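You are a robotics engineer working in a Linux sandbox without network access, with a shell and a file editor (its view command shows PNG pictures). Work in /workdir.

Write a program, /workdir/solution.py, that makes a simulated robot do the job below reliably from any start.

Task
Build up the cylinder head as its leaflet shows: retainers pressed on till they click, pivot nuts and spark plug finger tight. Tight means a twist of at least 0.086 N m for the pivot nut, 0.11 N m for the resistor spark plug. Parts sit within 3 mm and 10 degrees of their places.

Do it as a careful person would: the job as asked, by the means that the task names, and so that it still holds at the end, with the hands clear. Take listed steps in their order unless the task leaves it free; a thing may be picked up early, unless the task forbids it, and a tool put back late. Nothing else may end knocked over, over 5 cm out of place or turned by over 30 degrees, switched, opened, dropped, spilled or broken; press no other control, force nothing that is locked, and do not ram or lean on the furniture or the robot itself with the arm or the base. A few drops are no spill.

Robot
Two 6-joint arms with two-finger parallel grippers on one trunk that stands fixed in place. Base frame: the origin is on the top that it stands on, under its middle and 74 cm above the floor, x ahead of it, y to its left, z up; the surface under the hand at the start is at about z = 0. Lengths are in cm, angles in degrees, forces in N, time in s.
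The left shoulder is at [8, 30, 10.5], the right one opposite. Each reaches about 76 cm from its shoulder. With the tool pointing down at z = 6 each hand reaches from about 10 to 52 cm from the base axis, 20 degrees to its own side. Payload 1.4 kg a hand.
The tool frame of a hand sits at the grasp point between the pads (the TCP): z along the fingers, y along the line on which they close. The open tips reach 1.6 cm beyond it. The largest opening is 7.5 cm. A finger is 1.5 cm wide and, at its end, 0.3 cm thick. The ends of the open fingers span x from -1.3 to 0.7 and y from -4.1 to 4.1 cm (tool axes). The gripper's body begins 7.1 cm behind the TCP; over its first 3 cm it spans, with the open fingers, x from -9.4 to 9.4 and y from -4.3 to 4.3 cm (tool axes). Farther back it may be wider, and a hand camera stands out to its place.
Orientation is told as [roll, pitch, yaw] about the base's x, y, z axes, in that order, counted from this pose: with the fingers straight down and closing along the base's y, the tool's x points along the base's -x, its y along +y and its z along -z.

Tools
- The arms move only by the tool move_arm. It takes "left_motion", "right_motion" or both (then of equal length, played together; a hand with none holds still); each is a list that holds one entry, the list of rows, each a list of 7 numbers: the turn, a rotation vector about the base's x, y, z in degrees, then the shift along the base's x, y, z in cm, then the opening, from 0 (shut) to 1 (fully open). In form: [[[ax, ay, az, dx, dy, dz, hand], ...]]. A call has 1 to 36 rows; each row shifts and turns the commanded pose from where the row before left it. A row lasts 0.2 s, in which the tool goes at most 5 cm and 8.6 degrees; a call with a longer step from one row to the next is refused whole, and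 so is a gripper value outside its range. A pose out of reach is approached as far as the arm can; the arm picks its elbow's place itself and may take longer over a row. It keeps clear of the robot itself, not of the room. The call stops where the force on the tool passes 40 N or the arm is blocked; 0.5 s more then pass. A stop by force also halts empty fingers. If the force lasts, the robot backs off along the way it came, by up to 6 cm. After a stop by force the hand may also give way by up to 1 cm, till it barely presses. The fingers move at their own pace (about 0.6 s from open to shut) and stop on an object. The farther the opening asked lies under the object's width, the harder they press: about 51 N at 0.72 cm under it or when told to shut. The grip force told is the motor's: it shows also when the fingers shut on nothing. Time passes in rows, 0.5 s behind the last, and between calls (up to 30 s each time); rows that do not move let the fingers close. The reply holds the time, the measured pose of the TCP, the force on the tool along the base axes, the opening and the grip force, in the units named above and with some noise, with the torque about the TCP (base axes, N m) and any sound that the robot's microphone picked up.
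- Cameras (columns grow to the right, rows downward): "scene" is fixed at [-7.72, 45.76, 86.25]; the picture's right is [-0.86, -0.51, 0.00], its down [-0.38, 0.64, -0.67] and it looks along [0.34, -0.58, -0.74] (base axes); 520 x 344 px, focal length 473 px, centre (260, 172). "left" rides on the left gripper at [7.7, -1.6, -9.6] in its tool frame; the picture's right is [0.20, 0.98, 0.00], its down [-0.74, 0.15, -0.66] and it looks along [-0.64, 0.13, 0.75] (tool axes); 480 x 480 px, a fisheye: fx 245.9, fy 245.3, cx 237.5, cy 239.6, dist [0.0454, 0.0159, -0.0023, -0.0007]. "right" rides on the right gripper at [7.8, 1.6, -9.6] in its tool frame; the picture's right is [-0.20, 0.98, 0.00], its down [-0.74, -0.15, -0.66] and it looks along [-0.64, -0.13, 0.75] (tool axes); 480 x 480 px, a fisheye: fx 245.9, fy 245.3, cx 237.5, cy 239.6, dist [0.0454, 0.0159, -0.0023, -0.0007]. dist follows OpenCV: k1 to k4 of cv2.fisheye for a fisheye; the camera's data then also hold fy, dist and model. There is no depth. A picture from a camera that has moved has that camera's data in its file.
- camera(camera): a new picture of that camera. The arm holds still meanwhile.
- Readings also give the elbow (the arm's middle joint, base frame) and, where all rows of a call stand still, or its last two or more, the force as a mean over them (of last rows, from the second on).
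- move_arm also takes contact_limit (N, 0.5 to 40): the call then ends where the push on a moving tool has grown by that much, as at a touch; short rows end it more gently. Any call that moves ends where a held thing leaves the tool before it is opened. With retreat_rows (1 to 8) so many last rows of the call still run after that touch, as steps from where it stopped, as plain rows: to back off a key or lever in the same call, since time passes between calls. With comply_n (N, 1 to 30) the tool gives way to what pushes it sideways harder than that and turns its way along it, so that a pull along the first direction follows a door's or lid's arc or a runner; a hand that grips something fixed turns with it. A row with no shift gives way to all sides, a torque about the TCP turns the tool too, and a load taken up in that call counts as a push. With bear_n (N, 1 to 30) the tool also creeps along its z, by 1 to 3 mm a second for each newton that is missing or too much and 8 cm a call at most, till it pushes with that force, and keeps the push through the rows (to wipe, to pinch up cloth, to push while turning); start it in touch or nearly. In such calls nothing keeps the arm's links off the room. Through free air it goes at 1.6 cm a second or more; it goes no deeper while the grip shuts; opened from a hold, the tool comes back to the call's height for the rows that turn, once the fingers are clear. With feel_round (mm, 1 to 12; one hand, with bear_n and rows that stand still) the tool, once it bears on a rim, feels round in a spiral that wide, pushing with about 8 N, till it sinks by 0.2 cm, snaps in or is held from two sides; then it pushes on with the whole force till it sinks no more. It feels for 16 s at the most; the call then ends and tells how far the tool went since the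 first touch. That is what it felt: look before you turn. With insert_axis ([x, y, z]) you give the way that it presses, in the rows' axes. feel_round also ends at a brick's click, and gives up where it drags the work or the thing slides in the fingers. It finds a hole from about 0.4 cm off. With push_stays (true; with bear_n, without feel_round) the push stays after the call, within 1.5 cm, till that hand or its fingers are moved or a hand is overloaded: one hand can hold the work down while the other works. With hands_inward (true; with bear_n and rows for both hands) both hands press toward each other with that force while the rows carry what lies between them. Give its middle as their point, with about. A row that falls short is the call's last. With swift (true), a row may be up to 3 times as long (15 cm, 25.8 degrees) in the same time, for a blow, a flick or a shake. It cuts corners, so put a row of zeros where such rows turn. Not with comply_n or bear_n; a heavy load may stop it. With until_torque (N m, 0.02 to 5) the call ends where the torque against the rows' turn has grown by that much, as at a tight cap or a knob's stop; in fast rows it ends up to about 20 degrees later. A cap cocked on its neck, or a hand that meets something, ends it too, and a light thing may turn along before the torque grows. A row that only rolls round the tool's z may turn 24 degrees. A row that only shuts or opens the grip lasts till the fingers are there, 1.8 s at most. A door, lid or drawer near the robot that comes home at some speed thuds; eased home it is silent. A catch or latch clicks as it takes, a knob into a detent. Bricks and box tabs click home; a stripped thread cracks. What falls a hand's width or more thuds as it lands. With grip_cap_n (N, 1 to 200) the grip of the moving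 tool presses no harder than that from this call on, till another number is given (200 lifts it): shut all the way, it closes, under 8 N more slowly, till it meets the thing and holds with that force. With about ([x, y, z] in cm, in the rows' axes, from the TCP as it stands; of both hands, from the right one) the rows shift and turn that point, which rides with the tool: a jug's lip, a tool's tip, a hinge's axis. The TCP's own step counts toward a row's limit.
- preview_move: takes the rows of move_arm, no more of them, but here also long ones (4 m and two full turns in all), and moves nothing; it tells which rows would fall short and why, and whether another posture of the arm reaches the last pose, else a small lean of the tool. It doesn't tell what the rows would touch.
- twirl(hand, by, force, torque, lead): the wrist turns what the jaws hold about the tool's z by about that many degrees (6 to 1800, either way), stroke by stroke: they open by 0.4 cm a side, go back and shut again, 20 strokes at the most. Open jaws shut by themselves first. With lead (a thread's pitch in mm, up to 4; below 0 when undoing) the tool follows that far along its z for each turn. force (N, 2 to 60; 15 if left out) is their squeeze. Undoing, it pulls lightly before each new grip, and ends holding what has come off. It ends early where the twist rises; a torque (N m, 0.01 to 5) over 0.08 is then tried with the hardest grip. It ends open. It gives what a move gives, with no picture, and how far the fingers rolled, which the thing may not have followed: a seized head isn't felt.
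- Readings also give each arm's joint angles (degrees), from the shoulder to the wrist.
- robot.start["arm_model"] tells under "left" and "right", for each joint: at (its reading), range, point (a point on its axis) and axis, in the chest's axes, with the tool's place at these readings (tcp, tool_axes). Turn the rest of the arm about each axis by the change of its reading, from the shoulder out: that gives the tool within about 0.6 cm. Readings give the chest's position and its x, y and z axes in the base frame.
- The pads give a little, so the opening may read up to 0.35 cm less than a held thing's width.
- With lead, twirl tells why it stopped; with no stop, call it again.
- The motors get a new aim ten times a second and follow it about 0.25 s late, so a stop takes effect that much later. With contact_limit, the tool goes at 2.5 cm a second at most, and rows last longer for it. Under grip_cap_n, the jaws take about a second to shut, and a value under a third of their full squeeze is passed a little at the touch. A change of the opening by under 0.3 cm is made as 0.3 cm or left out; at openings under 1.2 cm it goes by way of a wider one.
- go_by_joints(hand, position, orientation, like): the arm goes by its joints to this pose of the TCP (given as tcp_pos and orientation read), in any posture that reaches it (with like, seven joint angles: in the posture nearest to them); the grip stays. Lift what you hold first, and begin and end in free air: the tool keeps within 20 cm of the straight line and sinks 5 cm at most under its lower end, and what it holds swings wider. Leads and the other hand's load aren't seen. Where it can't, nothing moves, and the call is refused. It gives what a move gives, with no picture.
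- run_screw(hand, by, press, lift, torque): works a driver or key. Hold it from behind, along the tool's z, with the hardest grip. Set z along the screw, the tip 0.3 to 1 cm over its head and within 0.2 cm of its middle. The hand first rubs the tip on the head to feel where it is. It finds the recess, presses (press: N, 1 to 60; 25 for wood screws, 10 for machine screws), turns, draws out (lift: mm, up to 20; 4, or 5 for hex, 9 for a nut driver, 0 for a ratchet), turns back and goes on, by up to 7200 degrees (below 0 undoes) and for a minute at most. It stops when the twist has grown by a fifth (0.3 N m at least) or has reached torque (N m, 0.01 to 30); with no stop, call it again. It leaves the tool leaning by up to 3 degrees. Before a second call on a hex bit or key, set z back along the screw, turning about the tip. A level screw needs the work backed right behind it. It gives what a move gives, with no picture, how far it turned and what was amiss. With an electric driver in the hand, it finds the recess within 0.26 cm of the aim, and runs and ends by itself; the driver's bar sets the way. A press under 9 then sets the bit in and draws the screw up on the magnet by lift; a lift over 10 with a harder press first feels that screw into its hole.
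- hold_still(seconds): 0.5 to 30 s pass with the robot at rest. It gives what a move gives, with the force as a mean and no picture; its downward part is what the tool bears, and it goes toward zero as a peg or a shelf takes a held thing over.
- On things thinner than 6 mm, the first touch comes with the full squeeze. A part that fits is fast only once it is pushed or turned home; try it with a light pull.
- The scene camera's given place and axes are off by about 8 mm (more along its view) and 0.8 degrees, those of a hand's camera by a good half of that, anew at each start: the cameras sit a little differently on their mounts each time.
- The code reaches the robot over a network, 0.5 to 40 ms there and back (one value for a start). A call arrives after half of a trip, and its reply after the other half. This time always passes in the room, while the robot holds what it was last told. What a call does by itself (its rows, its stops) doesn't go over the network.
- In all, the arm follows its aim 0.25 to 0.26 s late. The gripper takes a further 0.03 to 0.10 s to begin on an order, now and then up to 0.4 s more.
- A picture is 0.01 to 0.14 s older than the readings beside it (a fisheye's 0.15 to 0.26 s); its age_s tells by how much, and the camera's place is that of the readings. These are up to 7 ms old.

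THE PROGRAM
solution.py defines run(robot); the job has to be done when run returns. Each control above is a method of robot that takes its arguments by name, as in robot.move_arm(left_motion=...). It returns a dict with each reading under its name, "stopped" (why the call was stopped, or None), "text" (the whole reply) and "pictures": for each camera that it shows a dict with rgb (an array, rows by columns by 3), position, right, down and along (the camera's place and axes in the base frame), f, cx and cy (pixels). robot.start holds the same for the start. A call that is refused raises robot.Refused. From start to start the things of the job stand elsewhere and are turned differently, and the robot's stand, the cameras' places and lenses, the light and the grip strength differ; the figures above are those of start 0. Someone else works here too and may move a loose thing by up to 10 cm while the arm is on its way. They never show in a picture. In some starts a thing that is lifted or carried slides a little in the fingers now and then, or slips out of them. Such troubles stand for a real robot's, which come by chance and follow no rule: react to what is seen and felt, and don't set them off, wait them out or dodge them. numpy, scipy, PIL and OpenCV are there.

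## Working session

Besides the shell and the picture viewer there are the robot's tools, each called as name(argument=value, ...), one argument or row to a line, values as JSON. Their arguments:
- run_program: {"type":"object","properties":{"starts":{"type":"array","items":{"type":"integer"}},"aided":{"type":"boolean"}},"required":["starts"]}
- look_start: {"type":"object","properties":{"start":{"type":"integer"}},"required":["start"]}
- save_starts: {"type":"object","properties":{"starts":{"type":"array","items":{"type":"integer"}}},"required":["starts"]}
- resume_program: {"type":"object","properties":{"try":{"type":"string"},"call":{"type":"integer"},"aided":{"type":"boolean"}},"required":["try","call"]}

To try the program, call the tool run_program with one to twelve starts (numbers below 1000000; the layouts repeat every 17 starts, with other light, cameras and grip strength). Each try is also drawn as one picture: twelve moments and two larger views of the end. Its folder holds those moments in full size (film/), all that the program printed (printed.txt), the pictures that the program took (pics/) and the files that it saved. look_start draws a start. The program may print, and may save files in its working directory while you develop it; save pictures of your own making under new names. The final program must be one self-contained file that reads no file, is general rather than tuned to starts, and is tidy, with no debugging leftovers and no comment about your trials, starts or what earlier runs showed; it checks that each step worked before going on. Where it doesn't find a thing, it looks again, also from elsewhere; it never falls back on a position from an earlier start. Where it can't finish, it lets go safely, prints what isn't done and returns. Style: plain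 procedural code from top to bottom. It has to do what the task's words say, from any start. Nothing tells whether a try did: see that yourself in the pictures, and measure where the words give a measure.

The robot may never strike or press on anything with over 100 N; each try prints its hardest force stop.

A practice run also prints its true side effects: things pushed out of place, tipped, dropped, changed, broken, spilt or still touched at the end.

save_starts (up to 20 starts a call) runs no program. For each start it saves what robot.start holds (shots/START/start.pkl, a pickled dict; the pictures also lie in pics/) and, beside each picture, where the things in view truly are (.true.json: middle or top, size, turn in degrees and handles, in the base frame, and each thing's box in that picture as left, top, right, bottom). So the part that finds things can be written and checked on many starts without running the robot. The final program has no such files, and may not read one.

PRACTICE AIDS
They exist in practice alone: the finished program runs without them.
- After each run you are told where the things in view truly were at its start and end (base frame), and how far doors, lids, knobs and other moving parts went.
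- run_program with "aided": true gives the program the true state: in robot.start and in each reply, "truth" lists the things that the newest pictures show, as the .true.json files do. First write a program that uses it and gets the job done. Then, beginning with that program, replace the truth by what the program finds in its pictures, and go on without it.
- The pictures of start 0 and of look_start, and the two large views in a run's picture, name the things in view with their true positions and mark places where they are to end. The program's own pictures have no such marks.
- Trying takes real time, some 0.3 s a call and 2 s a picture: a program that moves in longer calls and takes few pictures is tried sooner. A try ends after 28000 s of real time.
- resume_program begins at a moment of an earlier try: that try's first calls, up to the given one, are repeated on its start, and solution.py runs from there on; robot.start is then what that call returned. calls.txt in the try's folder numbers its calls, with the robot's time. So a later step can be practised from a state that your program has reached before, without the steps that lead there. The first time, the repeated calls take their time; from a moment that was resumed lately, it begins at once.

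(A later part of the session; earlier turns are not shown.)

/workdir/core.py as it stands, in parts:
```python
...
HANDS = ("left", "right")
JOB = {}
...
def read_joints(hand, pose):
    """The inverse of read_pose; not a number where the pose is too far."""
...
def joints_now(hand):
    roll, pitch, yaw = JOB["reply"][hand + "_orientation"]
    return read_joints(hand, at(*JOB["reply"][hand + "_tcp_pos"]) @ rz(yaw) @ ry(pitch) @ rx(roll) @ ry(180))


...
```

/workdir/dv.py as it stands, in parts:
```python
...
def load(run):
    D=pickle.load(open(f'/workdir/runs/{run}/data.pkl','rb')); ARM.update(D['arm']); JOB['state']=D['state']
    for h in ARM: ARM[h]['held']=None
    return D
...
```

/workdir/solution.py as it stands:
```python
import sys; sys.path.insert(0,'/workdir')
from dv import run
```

run_program(
  starts=[6],
  aided=true,
)

```text
start 6: the program ran to its end; ended at 937 s after 662 calls; force stops 0; side effects: none; picture: runs/028_start6/film.png
truly, at the start (base frame, cm): push rod guide middle [42.0, 20.2, 0.8], turned -83.0 degrees; valve spring middle [14.2, 9.7, 1.5], turned -136.0 degrees; push rod middle [41.1, -9.7, 6.1], turned -90.0 degrees; rocker arm middle [24.7, -1.6, 0.9], turned -145.0 degrees; valve spring middle [36.4, 22.0, 1.5], turned -64.0 degrees; push rod middle [41.1, -14.1, 6.1], turned -90.0 degrees; rocker arm middle [26.6, -24.7, 0.9], turned -93.0 degrees; spring retainer middle [23.7, 8.0, 0.5], turned 114.0 degrees; pivot nut middle [33.2, -12.9, 0.8], turned -126.0 degrees; spring retainer middle [46.9, 4.8, 0.5], turned 124.0 degrees; pivot nut middle [25.3, -36.3, 0.8], turned 99.0 degrees; resistor spark plug middle [31.6, -21.2, 0.9], turned -116.0 degrees; cylinder head leaflet middle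 [65.2, 4.4, 13.3], turned -85.0 degrees
truly, at the end (base frame, cm): push rod guide middle [34.2, 29.9, 0.8], turned -90.0 degrees; push rod middle [41.1, -9.7, 6.1], turned -90.0 degrees; rocker arm middle [24.7, -1.6, 0.9], turned -145.0 degrees; valve spring middle [36.4, 22.0, 1.5], turned -64.0 degrees; push rod middle [41.1, -14.1, 6.1], turned -90.0 degrees; rocker arm middle [26.6, -24.7, 0.9], turned -93.0 degrees; pivot nut middle [33.2, -12.9, 0.8], turned -126.0 degrees; spring retainer middle [46.9, 4.8, 0.5], turned 124.0 degrees; pivot nut middle [25.3, -36.3, 0.8], turned 99.0 degrees; resistor spark plug middle [31.6, -21.2, 0.9], turned -116.0 degrees
 16.0] 
[602]   locate left True -> [-0.2  -0.67 14.1 ] tilt [-1.81  2.74] s 0.78 0.58 ih [ 1.57 -0.06  1.63] F [2.9, -2.5, 5.3] w 6.57 T[37.7, 5.5, 15.1] y-89.0 t178 z[14.2, 16.1] 
[605]    locate left True -> [-0.21 -0.65 14.1 ] tilt [-2.02  3.02] s 0.78 0.59 ih [ 1.57 -0.05  1.64] F [1.4, -1.4, 0.4] w 6.57 T[37.7, 5.5, 15.1] y-89.0 t178 z[14.2, 16.1] 
[609]    locate left True -> [ 0.1   0.11 14.36] tilt [-0.54 -0.06] s 0.79 0.58 ih [ 1.56 -0.1   1.65] F [1.7, -1.6, 0.9] w 6.57 T[38.0, 6.2, 15.4] y-88.0 t178 z[14.5, 16.3] 
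[614]    locate left True -> [-0.06  0.01 14.36] tilt [-0.08 -0.09] s 0.77 0.59 ih [ 1.57 -0.07  1.64] F [2.4, -2.5, 0.1] w 6.57 T[37.9, 6.1, 15.4] y-89.0 t178 z[14.4, 16.3] 
[617]   locate left True -> [-0.13  0.03 14.03] tilt [-1.48  1.61] s 0.78 0.58 ih [ 1.57 -0.11  1.62] F [1.7, -1.0, 3.1] w 6.57 T[37.8, 6.2, 15.0] y-88.0 t180 z[14.2, 15.9] 
[620]   locate left True -> [-0.05 -0.74 14.13] tilt [-1.33  2.94] s 0.78 0.55 ih [ 1.58 -0.04  1.61] F [1.2, -0.9, 4.6] w 6.57 T[37.8, 5.4, 15.1] y-89.0 t178 z[14.2, 16.1] 
[623]    locate left True -> [-0.05 -0.72 14.15] tilt [-1.48  2.8 ] s 0.77 0.58 ih [ 1.58 -0.06  1.6 ] F [0.9, 0.3, -1.3] w 6.57 T[37.9, 5.4, 15.2] y-89.0 t178 z[14.2, 16.1] 
[627]    locate left True -> [ 0.11  0.18 14.43] tilt [-0.19  0.26] s 0.78 0.56 ih [ 1.58 -0.03  1.6 ] F [2.3, -2.0, 0.9] w 6.57 T[38.0, 6.2, 15.4] y-89.0 t179 z[14.5, 16.3] 
[632]    locate left True -> [-0.07 -0.06 14.46] tilt [ 0.62 -0.65] s 0.77 0.56 ih [ 1.67 -0.05  1.48] F [1.4, -1.8, 0.0] w 6.57 T[38.0, 6.0, 15.4] y-89.0 t179 z[14.5, 16.3] 
[639]   locate left True -> [ 0.05 -0.   13.94] tilt [-2.82  1.81] s 0.77 0.56 ih [1.58 0.02 1.6 ] F [1.3, -1.9, 4.2] w 6.57 T[37.9, 6.0, 15.0] y-89.0 t178 z[14.0, 16.0] 
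[642]   locate left True -> [ 0.02 -0.01 13.95] tilt [-2.53  2.02] s 0.77 0.56 ih [1.59 0.01 1.59] F [1.0, -1.8, 5.9] w 6.57 T[37.9, 6.0, 15.0] y-90.0 t178 z[14.0, 16.0] 
[642]  pass_gate left [0.   0.   8.45] 13.95 13.65 True -> False  (5s)
[643] insert left (0,0) -> False  (6s)
[649]   see_on_table left guide 15 -> True 0.64 [33.46 30.35  0.81] 
[649]  set_down left [32.96 30.    0.  ] -> True  
[649] empty_hand left -> [37.06  6.35 17.17]  
[649] empty_hand left -> [33.4  30.34  5.75]  
[650] empty_hand right -> [ 21.23 -48.32  23.94]  
Not done: push rod guide, valve spring, valve spring, spring retainer, spring retainer, push rod, push rod, rocker arm, rocker arm, pivot nut, pivot nut, spark plug
END calls 650 pics 281 t 936.8 cpu 45
```

```bash
cd /workdir; head -90 runs/028_start6/printed.txt | cut -c1-200
```

```text
[6]   travel left [27.63 17.52 26.  ] 7.50 -> False NO WAY 
[6]   travel left [20.32  9.54 24.  ] 7.50 -> False NO WAY 
[6]   travel left [30.88 27.84 24.  ] 7.50 -> False NO WAY 
[23]   travel right [ 27.63 -17.48  26.  ] 7.50 -> False NO WAY 
[23]   travel right [20.32 -9.5  24.  ] 7.50 -> False NO WAY 
[23]   travel right [ 30.88 -27.8   24.  ] 7.50 -> False NO WAY 
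[40] find_head -> <14> [36.15  6.12  0.29] [array([64.11,  4.84])]  (4s)
[40] find_stand <14> -> True [array([ 40.33, -14.01]), array([40.29, -9.61])] T[41.1, -9.7, 6.1] y-90.0 t2 z[0.4, 11.9] T[41.1, -14.1, 6.1] y-90.0 t2 z[0.4, 11.9] (4s)
[42] survey {} [36.15  6.12  0.  ] <14> -> None 
      spring [35.38 22.22  1.5 ] 1.65 T[36.4, 22.0, 1.5] y-64.0 t0 z[0.0, 3.0]
      spring [13.23  9.75  1.5 ] 1.53 T[14.2, 9.7, 1.5] y-136.0 t0 z[0.0, 3.0]
      retainer [46.07  5.04  0.45] 1.83 T[46.9, 4.8, 0.5] y124.0 t0 z[0.0, 0.9]
      retainer [22.69  8.04  0.45] 1.81 T[23.7, 8.0, 0.5] y114.0 t0 z[0.0, 0.9]
      guide [41.23 20.33  0.81] 1.71 T[42.0, 20.2, 0.8] y-83.0 t0 z[0.0, 1.7]
      nut [ 32.49 -12.97   0.75] 1.62 T[33.2, -12.9, 0.8] y-126.0 t90 z[0.0, 1.5]
      rocker [23.91 -1.67  0.85] 1.67 T[24.7, -1.6, 0.9] y-145.0 t0 z[0.0, 1.7]
      plug [ 30.81 -21.23   0.97] 1.57 T[31.6, -21.2, 0.9] y-116.0 t92 z[-0.1, 2.0]
      nut [ 24.62 -36.54   0.75] 1.61 T[25.3, -36.3, 0.8] y99.0 t90 z[0.0, 1.5]
      rocker [ 25.64 -24.95   0.85] 1.62 T[26.6, -24.7, 0.9] y-93.0 t0 z[0.0, 1.7] (6s)
=== step 0 guide (0, 0) call 42 t 84.8 cpu 15
[42] choose_move guide (0,0) -> (10.01,left,33,None) at [41.23 20.33  0.81] lean 15 tilt 0 w 6.62 
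[45]   see_on_table left guide 25 -> True 0.77 [41.14 20.38  0.8 ] 
[47]   see_on_table left guide 6 -> True 0.74 [41.01 20.38  0.8 ] 
[48]   feel_table left guide {} -> True 0.05 
[49]   see_on_table left guide 4 -> True 0.68 [41.08 20.34  0.85] 
[51]   see_on_table left guide 4 -> True 0.71 [41.16 20.46  0.85] 
[53] pick left guide 33 -> True F [0.5, -0.8, -1.3] w 6.57 T[41.9, 20.2, 3.9] y-83.0 t1 z[3.0, 4.8] 
[57]  watch left 7.05 -> True  
[59]   locate left True -> [ 0.   -0.16 15.27] tilt [0.19 0.18] s 0.75 0.77 ih [1.87 0.02 1.54] F [-1.3, 1.4, -1.9] w 6.57 T[38.0, 5.8, 16.2] y-90.0 t0 z[15.3, 17.0] 
[64]   locate left True -> [ 0.    0.01 14.44] tilt [-0.05 -0.53] s 0.76 0.80 ih [1.88 0.02 1.54] F [2.6, -1.7, -0.1] w 6.57 T[38.0, 6.0, 15.4] y-90.0 t1 z[14.5, 16.2] 
[67]   locate left True -> [-0.19 -0.06 12.48] tilt [-0.5  -1.09] s 0.75 0.74 ih [1.91 0.01 1.56] F [1.5, -1.7, 0.2] w 6.57 T[37.9, 6.0, 13.4] y-90.0 t1 z[12.5, 14.3] 
[67]  pass_gate left [0.   0.   8.45] 13.95 13.65 True -> True  
[70]   locate left True -> [-0.16 -0.06 12.51] tilt [-0.99  2.58] s 0.74 0.75 ih [1.92 0.02 1.47] F [-1.0, 0.6, 15.4] w 6.59 T[37.9, 6.0, 13.4] y-90.0 t4 z[12.3, 14.5] 
[73]   locate left True -> [0.11 0.   9.13] tilt [ 9.12 -0.1 ] s 0.71 0.77 ih [1.94 0.09 1.11] F [1.0, -1.8, 2.3] w 6.57 T[38.2, 6.0, 9.9] y-90.0 t14 z[8.5, 11.3] 
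[76]    locate left True -> [ 0.02  0.03 11.71] tilt [12.74 -2.  ] s 0.68 0.75 ih [1.97 0.1  1.08] F [-0.4, -0.2, -0.9] w 6.57 T[38.2, 6.0, 12.4] y-90.0 t14 z[11.0, 13.8] 
[83]    locate left True -> [ 0.68  0.44 14.12] tilt [-0.75  0.65] s 0.76 0.74 ih [1.94 0.1  1.07] F [0.9, 1.6, 7.7] w 6.57 T[38.6, 6.4, 15.0] y-88.0 t1 z[14.2, 15.9] 
[90]    locate left True -> [-0.16  0.01 12.55] tilt [11.73  0.06] s 0.71 0.73 ih [1.95 0.11 0.62] F [0.8, 3.2, 5.4] w 6.57 T[37.9, 6.0, 13.3] y-90.0 t12 z[12.0, 14.5] 
[95]   locate left True -> [ 1.04  0.42 10.53] tilt [-14.19   0.44] s 0.60 0.45 ih [1.97 0.49 1.28] F [-4.4, 1.8, 13.3] w 6.57 T[38.3, 6.0, 12.6] y-89.0 t24 z[10.9, 14.2] 
[98]   locate left True -> [ 0.78  0.59 10.5 ] tilt [-13.73   0.67] s 0.56 0.58 ih [1.88 0.68 0.66] F [-2.4, 1.4, 11.9] w 6.57 T[38.4, 6.0, 12.3] y-90.0 t33 z[10.5, 14.1] 
[101]    locate left True -> [ 0.8   0.62 12.68] tilt [-5.26  0.44] s 0.65 0.47 ih [1.48 0.66 0.61] F [-0.4, 0.1, -0.8] w 6.57 T[38.2, 6.0, 14.1] y-90.0 t33 z[12.3, 15.9] 
[108]    locate left True -> [ 0.72  0.24 13.6 ] tilt [5.13 0.6 ] s 0.71 0.57 ih [1.11 0.64 0.59] F [3.2, -0.6, 2.9] w 6.57 T[37.9, 5.7, 14.8] y-88.0 t38 z[12.9, 16.7] 
[115]    locate left True -> [ 0.56  0.   14.07] tilt [5.85 0.31] s 0.67 0.66 ih [0.77 0.55 0.51] F [-0.1, 0.6, 9.7] w 6.57 T[37.5, 5.5, 15.0] y-88.0 t32 z[13.2, 16.8] 
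[123]   locate left True -> [ 2.55 -1.16 13.25] tilt [-7.72  5.43] s 0.54 0.57 ih [0.62 0.43 0.47] F [-0.3, 1.7, 12.7] w 6.57 T[39.1, 4.5, 14.3] y-86.0 t23 z[12.5, 16.1] 
[126]   locate left True -> [ 3.43 -1.37 12.99] tilt [-9.29  5.23] s 0.53 0.56 ih [0.41 0.34 0.68] F [4.1, -0.1, 10.2] w 6.57 T[39.7, 4.3, 14.0] y-86.0 t23 z[12.2, 15.8] 
[129]    locate left True -> [ 3.36 -1.34 13.01] tilt [-9.18  5.32] s 0.52 0.56 ih [0.44 0.4  0.66] F [1.1, 1.0, 2.4] w 6.57 T[39.7, 4.3, 14.0] y-86.0 t23 z[12.2, 15.8] 
[136]    locate left True -> [-0.36 -0.03 13.17] tilt [ 1.09 -1.3 ] s 0.60 0.62 ih [0.64 0.34 0.38] F [-1.7, 2.0, 6.7] w 6.57 T[36.4, 5.6, 14.1] y-88.0 t32 z[12.3, 16.0] 
[143]    locate left True -> [ 0.02  0.32 14.03] tilt [-1.22 -0.07] s 0.57 0.69 ih [0.93 0.39 0.  ] F [-0.3, 0.9, 7.2] w 6.57 T[37.2, 6.0, 15.0] y-88.0 t28 z[13.3, 16.7] 
[151]   locate left True -> [ 1.65 -0.34  9.38] tilt [-3.28  1.35] s 0.45 0.63 ih [1.41 0.22 0.08] F [5.0, 1.9, 4.3] w 6.57 T[39.3, 5.5, 11.6] y-87.0 t58 z[9.3, 13.8] 
[154]   locate left True -> [ 0.17 -0.45  9.16] tilt [-2.11  1.65] s 0.49 0.68 ih [ 1.72  0.28 -0.75] F [2.5, 0.1, 3.6] w 6.57 T[39.1, 5.5, 11.4] y-87.0 t72 z[9.1, 13.7] 
[157]    locate left True -> [ 0.11 -0.56 12.14] tilt [3.09 1.66] s 0.56 0.65 ih [ 1.44  0.34 -0.6 ] F [0.3, 0.3, -1.8] w 6.57 T[38.8, 5.3, 14.3] y-88.0 t73 z[12.0, 16.5] 
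[162]    locate left True -> [ 0.05 -0.01 12.88] tilt [-1.25 -1.17] s 0.53 0.63 ih [ 1.42  0.31 -0.53] F [-0.2, 0.0, 0.4] w 6.57 T[38.5, 5.7, 15.1] y-89.0 t70 z[12.9, 17.3] 
[165]   locate left True -> [ 0.47 -0.1   8.83] tilt [-2.71  0.66] s 0.61 0.58 ih [ 1.5   0.3  -0.49] F [-0.8, 1.5, 2.6] w 6.57 T[39.1, 5.8, 11.1] y-87.0 t70 z[8.9, 13.4] 
[168]   locate left True -> [0.5  0.01 8.85] tilt [-2.77 -0.44] s 0.63 0.66 ih [ 1.4   0.31 -0.53] F [0.0, -0.7, 4.6] w 6.57 T[39.1, 5.8, 11.1] y-87.0 t70 z[8.9, 13.3] 
[171]    locate left True -> [ 0.38  0.01 12.19] tilt [ 0.62 -0.8 ] s 0.54 0.67 ih [ 1.41  0.32 -0.61] F [0.0, 0.6, -1.9] w 6.57 T[39.0, 5.8, 14.4] y-87.0 t71 z[12.2, 16.5] 
[178]    locate left True -> [-0.08  0.12 12.79] tilt [-1.08  0.47] s 0.55 0.63 ih [ 1.48  0.36 -0.61] F [0.0, 0.5, 0.4] w 6.57 T[38.5, 5.9, 15.0] y-88.0 t71 z[12.8, 17.3] 
[183]    locate left True -> [ 0.03 -0.05 12.97] tilt [0.6  0.22] s 0.57 0.61 ih [ 1.46  0.3  -0.62] F [1.0, 0.8, 0.8] w 6.57 T[38.7, 5.8, 15.2] y-88.0 t72 z[13.0, 17.4] 
[186]   locate left True -> [ 0.48 -0.2   8.95] tilt [-2.39 -0.2 ] s 0.53 0.65 ih [ 1.56  0.29 -0.59] F [1.6, 0.1, 2.3] w 6.57 T[39.1, 5.7, 11.2] y-87.0 t70 z[9.0, 13.4] 
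[189]   locate left True -> [ 0.44 -0.08  8.91] tilt [-0.42 -1.14] s 0.70 0.65 ih [ 1.28  0.29 -0.56] F [-1.0, -0.9, 3.4] w 6.57 T[39.1, 5.7, 11.1] y-87.0 t73 z[8.9, 13.2] 
[189]  pass_gate left [0.   0.   8.45] 12.35 8.75 True -> False  (5s)
[190] insert left (0,0) -> False  (6s)
[190] empty_hand left -> [37.71  5.78 16.01]  
[190] choose_move guide (0,0) -> (10.02,left,33,None) at [37.59  6.01 16.  ] lean 15 tilt 0 w 6.62 
[193]   see_on_table left guide 25 -> False 0.13 [41.56 20.73  5.47] T[51.0, 12.3, 0.8] y0.0 t180 z[0.0, 1.7] 
[194] pick left guide 33 -> False F [-1.0, 0.0, -0.4] w 7.5 T[51.0, 12.3, 0.8] y0.0 t180 z[0.0, 1.7] 
[196] survey (guide) [41.51 20.75  5.46] -> None 
      spring [13.23  9.75  1.5 ] 1.53 T[14.2, 9.7, 1.5] y-136.0 t0 z[0.0, 3.0]
      retainer [46.07  5.04  0.45] 1.83 T[46.9, 4.8, 0.5] y124.0 t0 z[0.0, 0.9]
      retainer [22.69  8.04  0.45] 1.81 T[23.7, 8.0, 0.5] y114.0 t0 z[0.0, 0.9]
      nut [ 32.49 -12.97   0.75] 1.62 T[33.2, -12.9, 0.8] y-126.0 t90 z[0.0, 1.5]
      rocker [23.91 -1.67  0.85] 1.67 T[24.7, -1.6, 0.9] y-145.0 t0 z[0.0, 1.7]
      plug [ 30.81 -21.23   0.97] 1.57 T[31.6, -21.2, 0.9] y-116.0 t92 z[-0.1, 2.0]
      nut [ 24.62 -36.54   0.75] 1.61 T[25.3, -36.3, 0.8] y99.0 t90 z[0.0, 1.5]
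      rocker [ 25.64 -24.95   0.85] 1.62 T[26.6, -24.7, 0.9] y-93.0 t0 z[0.0, 1.7]
      guide [50.28 12.37  0.81] 1.51 T[51.0, 12.3, 0.8] y0.0 t180 z[0.0, 1.7]
      spring [35.54 22.38  1.5 ] 1.76 T[36.4, 22.0, 1.5] y-64.0 t0 z[0.0, 3.0] 
[196] choose_move guide (0,0) -> (15.89,left,405,[33.1  29.48  0.  ]) at [50.28 12.37  0.81] lean 5 tilt 0 w 2.1 
[198]   see_on_table left guide 25 -> True 0.59 [50.14 12.36  0.81] 
[200]   see_on_table left guide 6 -> True 0.59 [50.31 12.37  0.81] 
[205]   see_on_table left guide 4 -> True 0.59 [50.31 12.45  0.81] 
[207]   see_on_table left guide 4 -> True 0.59 [50.36 12.54  0.81] 
[209] pick left guide 405 -> True F [-2.9, 0.3, -2.3] w 2.09 T[51.2, 12.1, 4.4] y0.0 t180 z[3.5, 5.2] 
[214]  see_on_table left guide 15 -> True 0.53 [33.77 29.92  0.8 ] 
[214] set_down left [33.1  29.48  0.  ] -> True  
[214] empty_hand left -> [33.52 32.44  5.49]  
[214] choose_move guide (0,0) -> (10.02,left,33,None) at [33.77 29.92  0.8 ] lean 15 tilt 0 w 6.62 
[216]   see_on_table left guide 25 -> True 0.64 [33.84 30.1   0.81] 
[218]   see_on_table left guide 6 -> True 0.64 [33.79 30.08  0.81] 
[219]   feel_table left guide {} -> True 0.14 
[220]   see_on_table left guide 4 -> True 0.61 [33.72 29.88  0.94] 
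[222]   see_on_table left guide 4 -> True 0.63 [33.88 29.96  0.94] 
```

```bash
cd /workdir && ls -ld --time-style=full-iso runs/027_start*/data.pkl runs/027_start*/solution.py runs/027_start*/film.png runs/028_start6/{ck0.pkl,data.pkl,film.png} | awk '{print $7,$9}'; for r in runs/027_start*; do echo $r $(wc -l < $r/calls.txt) $(ls $r/pics/*.png | wc -l); done; ls -l --time-style=full-iso runs/028_start6/pics | awk '{print $7,$9}' | sed -n '2p;20p;60p;200p;400p'; grep -n "heard\|left the tool" runs/*/printed.txt | cut -c1-220 | grep -v snap | head
```

```text
04:07:15.486185984 runs/027_start18/data.pkl
00:00:00.000000000 runs/027_start18/film.png
04:05:37.260594226 runs/027_start18/solution.py
04:07:29.530186576 runs/027_start19/data.pkl
00:00:00.000000000 runs/027_start19/film.png
04:05:49.393111324 runs/027_start19/solution.py
04:07:21.766186249 runs/027_start21/data.pkl
00:00:00.000000000 runs/027_start21/film.png
04:05:37.627056608 runs/027_start21/solution.py
04:07:20.618186200 runs/027_start22/data.pkl
00:00:00.000000000 runs/027_start22/film.png
04:05:35.545833050 runs/027_start22/solution.py
04:07:29.766186586 runs/027_start23/data.pkl
00:00:00.000000000 runs/027_start23/film.png
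04:05:47.091904058 runs/027_start23/solution.py
04:07:17.746186079 runs/027_start24/data.pkl
00:00:00.000000000 runs/027_start24/film.png
04:05:35.377965599 runs/027_start24/solution.py
04:07:19.606186158 runs/027_start25/data.pkl
00:00:00.000000000 runs/027_start25/film.png
04:05:47.438838776 runs/027_start25/solution.py
04:07:27.698186499 runs/027_start26/data.pkl
00:00:00.000000000 runs/027_start26/film.png
04:05:49.517269513 runs/027_start26/solution.py
04:27:15.756347602 runs/028_start6/ck0.pkl
04:44:06.110279224 runs/028_start6/data.pkl
00:00:00.000000000 runs/028_start6/film.png
runs/027_start18 69 31
runs/027_start19 71 32
runs/027_start21 71 32
runs/027_start22 74 32
runs/027_start23 70 32
runs/027_start24 72 32
runs/027_start25 69 32
runs/027_start26 71 32
00:00:00.000000000 000_left.json
00:00:00.000000000 025_left.json
00:00:00.000000000 079_right.json
00:00:00.000000000 269_left.json
00:00:00.000000000 499_right.json
runs/014_start1/printed.txt:9:   ! 42 move_arm ['heard: thud', 'stopped in row 6 (left hand): the held thing left the tool; the commanded pose is now the measured one']
runs/025_start2/printed.txt:58:   ! 547 move_arm ['stopped in row 5 (right hand): the held thing left the tool; the commanded pose is now the measured one']
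```

```bash
cd /workdir && cat > t_lag.py <<'EOF'
from dv import *
D=load(sys.argv[1]); R=[r for r in D['replies']]
h=sys.argv[2]; prev=None
for i,(c,n,st,r,cmd) in enumerate(R[:-1]):
    if n!='move_arm': continue
    JOB['reply']=r; q=joints_now(h); C=R[i+1][4][h]
    if prev is not None and C is not None and norm(q-prev)>.3 and int(sys.argv[3])<=c<=int(sys.argv[4]): print(c,st[-22:].ljust(22),'dq',(q-prev).round(1),'c-q',read_joints(h,C)-q)
    prev=q
EOF
python3 t_lag.py 028_start6 left 44 90
```

```text
44 pick/travel            dq [-65.   33.5   6.8 -29.1   5.6 -22.1] c-q [-0.23  0.18  0.41 -0.47  0.16 -0.16]
46 pick/reach_for         dq [ 0.1  0.3  2.9 -3.5 -0.4  0. ] c-q [ 0.08  0.51  0.23 -0.22 -0.34 -0.03]
48 k/reach_for/feel_table dq [-0.   1.1  3.4 -4.6  0.   0. ] c-q [ 0.05  1.27  1.43 -2.04 -0.15 -0.06]
50 pick/reach_for         dq [ 0.1  0.  -0.5  0.9 -0.1 -0. ] c-q [-0.01  0.61 -0.94  0.32 -0.08 -0.41]
52 pick                   dq [-0.   0.1 -0.4  0.2  0.  -0.3] c-q [ 0.02  0.48 -0.52  0.14 -0.12 -0.11]
53 pick                   dq [ 0.1 -1.6 -5.4  7.6  0.   0.1] c-q [ 0.11 -1.09 -0.57  0.3  -0.17 -0.03]
54 insert/travel          dq [-22.1   8.2 -40.2  32.9   3.2 -14.4] c-q [-0.17  0.25 -0.45  0.32 -0.15 -0.18]
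60 insert/align/settle    dq [-0.2 -0.5  3.6 -2.1  0.4 -0.6] c-q [-0.07 -1.12  0.44 -0.71 -0.5  -0.22]
61 insert/align/settle    dq [ 0.1 -0.  -0.6  0.2 -0.1  0.1] c-q [ 0.05 -1.56  0.94 -1.09 -0.39 -0.17]
62 insert/align/settle    dq [ 0.2 -0.6  0.5 -0.5  0.2  0.1] c-q [-0.03 -1.25  0.65 -0.75 -0.54 -0.21]
65 insert/pass_gate       dq [ 0.3 -0.8  5.6 -4.2 -0.6  0.2] c-q [ 0.17 -1.13  0.27 -0.55 -0.35  0.3 ]
68 insert/pass_gate       dq [ 0.5 -5.6  9.3 -8.7 -1.3  0.9] c-q [ 0.47  3.77  3.15 -2.7  -0.58  0.39]
71 nsert/pass_gate/wiggle dq [ 0.4  4.2  1.7 -1.9 -0.4 -0.4] c-q [ 0.08 -0.42  1.48 -0.81 -0.21  0.75]
74 insert/pass_gate       dq [  0.1   2.8 -10.    9.2  -0.1   0.1] c-q [ 0.14 -1.15 -0.64  0.22 -0.2   0.34]
77 pass_gate/align/settle dq [ -3.4 -11.6  14.8 -13.4   6.9  -2.1] c-q [-0.05 -1.11  0.74 -0.78 -0.09 -0.39]
78 pass_gate/align/settle dq [ 0.2 -0.6  0.4 -0.3  0.5 -0.1] c-q [-0.03 -0.97  0.44 -0.72 -0.34 -0.31]
79 pass_gate/align/settle dq [ 0.4 -1.4 -0.6 -0.5  0.5  0.3] c-q [-0.4   0.47  0.94 -0.24 -0.9  -0.58]
80 pass_gate/align/settle dq [-0.   0.7 -0.9  0.9  0.1 -0.1] c-q [-0.55  0.52  2.03 -0.85 -1.34 -0.58]
81 pass_gate/align/settle dq [-0.1 -0.1  0.3 -0.4  0.   0.1] c-q [-0.64  1.05  2.4  -0.68 -1.75 -0.75]
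84 pass_gate/align/settle dq [-1.3 -0.8  1.2 -1.6  1.3 -0.5] c-q [-0.31  0.44  1.82 -0.23 -1.38 -0.59]
85 pass_gate/align/settle dq [ 0.3 -0.4  0.6 -0.3 -0.2  0.3] c-q [-0.57  1.54  2.17  0.23 -1.89 -1.09]
86 pass_gate/align/settle dq [-0.   0.5 -0.6  0.6  0.  -0.4] c-q [-0.67  1.68  3.05 -0.09 -2.25 -0.99]
87 pass_gate/align/settle dq [ 0.  -0.5  0.9 -1.  -0.2 -0.3] c-q [-0.81  2.57  2.7   0.85 -2.36 -0.75]
88 pass_gate/align/settle dq [-0.1  1.3  1.8 -0.5 -0.8  0. ] c-q [-0.8   1.91  0.98  1.8  -1.82 -0.68]
```

```bash
cd /workdir && cat > t_lag.py <<'EOF'
from dv import *
for run in ['028_start6']+[f'027_start{n}' for n in (18,19,21,22,23,24)]:
  D=load(run); R=[r[-2:] if len(r)==5 else r[1:] for r in D['replies']]; N=[r[1] if len(r)==5 else r[0] for r in D['replies']]; S=[r[2] if len(r)==5 else 'travel' for r in D['replies']]
  for h in HANDS:
    prev=None; X=[]
    for i,(r,cmd) in enumerate(R[:-1]):
        if N[i]!='move_arm': continue
        JOB['reply']=r; q=joints_now(h); C=R[i+1][1][h]
        if prev is not None and C is not None and norm(q-prev)>10 and S[i].endswith('travel') and not r['stopped']: X.append(np.r_[q-prev,read_joints(h,C)-q,q])
        prev=q
    X=np.array(X); out=''
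    for j in range(6):
        for s in (-1,1):
            m=X[:,j]*s>4; y=X[m,6+j]; out+=f"{np.median(y):5.2f}~{1.5*np.median(abs(y-np.median(y))):.2f} " if m.sum()>1 else '     -     '
        out+='| '
    print(run[-7:],h[0],len(X),out)
EOF
python3 t_lag.py
```

```text
_start6 l 23 -0.17~0.11  0.34~0.20 | -0.42~0.28  0.39~0.37 |  0.07~0.68  0.23~0.29 | -0.48~0.29  0.33~0.61 | -0.33~0.45  0.36~0.26 | -0.16~0.19  0.54~0.24 | 
_start6 r 21 -0.28~0.13  0.22~0.04 | -0.27~0.14  0.45~0.41 | -0.73~0.23  0.33~0.11 | -0.37~0.18  0.34~0.39 | -0.50~0.09  0.68~0.18 | -0.44~0.10  0.34~0.20 | 
start18 l 19 -0.22~0.14  0.14~0.38 | -0.26~0.39  0.61~0.64 | -0.27~0.62  0.58~0.23 | -0.60~0.40  0.37~0.60 | -0.63~0.15  0.44~0.13 | -0.02~0.40  0.33~0.06 | 
start18 r 19 -0.26~0.18  0.33~0.20 | -0.37~0.20  0.53~0.36 | -0.98~0.59  0.48~0.05 | -0.46~0.20  0.52~0.27 | -0.52~0.04  0.42~0.08 | -0.49~0.12  0.53~0.04 | 
start19 l 19 -0.11~0.15  0.28~0.15 | -0.26~0.50  0.67~0.47 | -0.43~1.10  0.41~0.33 | -0.72~0.20  0.41~0.28 | -0.47~0.13  0.48~0.28 | -0.33~0.03  0.46~0.17 | 
start19 r 20 -0.32~0.32  0.29~0.17 | -0.54~0.53  0.46~0.35 | -0.01~0.99  0.68~0.18 | -0.75~0.43  0.33~0.39 | -0.59~0.12  0.45~0.19 | -0.49~0.08  0.47~0.24 | 
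start21 l 19 -0.08~0.14  0.23~0.12 | -0.64~0.22  0.82~0.25 | -0.64~0.50  0.69~0.24 | -0.51~0.24  0.21~0.19 | -0.55~0.17  0.47~0.18 | -0.15~0.14  0.68~0.08 | 
start21 r 20 -0.18~0.26  0.31~0.13 | -0.48~0.14  0.63~0.31 | -0.77~0.23  0.52~0.13 | -0.42~0.19  0.44~0.10 | -0.55~0.11  0.46~0.19 | -0.35~0.19  0.49~0.07 | 
start22 l 21 -0.32~0.08  0.13~0.05 | -0.32~0.26  0.46~0.40 | -0.72~1.48  0.32~0.41 | -0.48~0.29  0.68~0.27 | -0.60~0.25  0.76~0.34 | -0.50~0.23  0.20~0.32 | 
start22 r 20 -0.11~0.32  0.20~0.24 | -0.40~0.12  0.63~0.49 | -0.35~0.89  0.35~0.77 | -0.22~0.45  0.41~0.55 | -0.48~0.27  0.42~0.34 | -0.65~0.70  0.43~0.23 | 
start23 l 16 -0.11~0.15  0.08~0.25 | -0.38~0.38  0.60~0.31 | -1.02~0.51  0.22~0.26 | -0.58~0.25  0.57~0.35 | -0.31~0.07  0.41~0.02 | -0.38~0.37  0.44~0.22 | 
start23 r 22 -0.27~0.14  0.35~0.10 | -0.45~0.17  0.50~0.17 | -0.44~0.23  0.45~0.25 | -0.31~0.14  0.44~0.21 | -0.46~0.28  0.47~0.19 | -0.34~0.12  0.46~0.08 | 
start24 l 19 -0.26~0.35  0.23~0.17 | -0.44~0.19  0.39~0.18 | -0.52~0.41  0.56~0.16 | -0.32~0.26  0.30~0.06 | -0.37~0.38  0.70~0.12 | -0.57~0.23  0.20~0.24 | 
start24 r 21 -0.23~0.24  0.24~0.09 | -0.15~0.32  0.76~0.26 | -1.00~0.48  0.25~0.29 | -0.24~0.07  0.53~0.48 | -0.45~0.18  0.42~0.14 | -0.54~0.25  0.31~0.27 | 
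```

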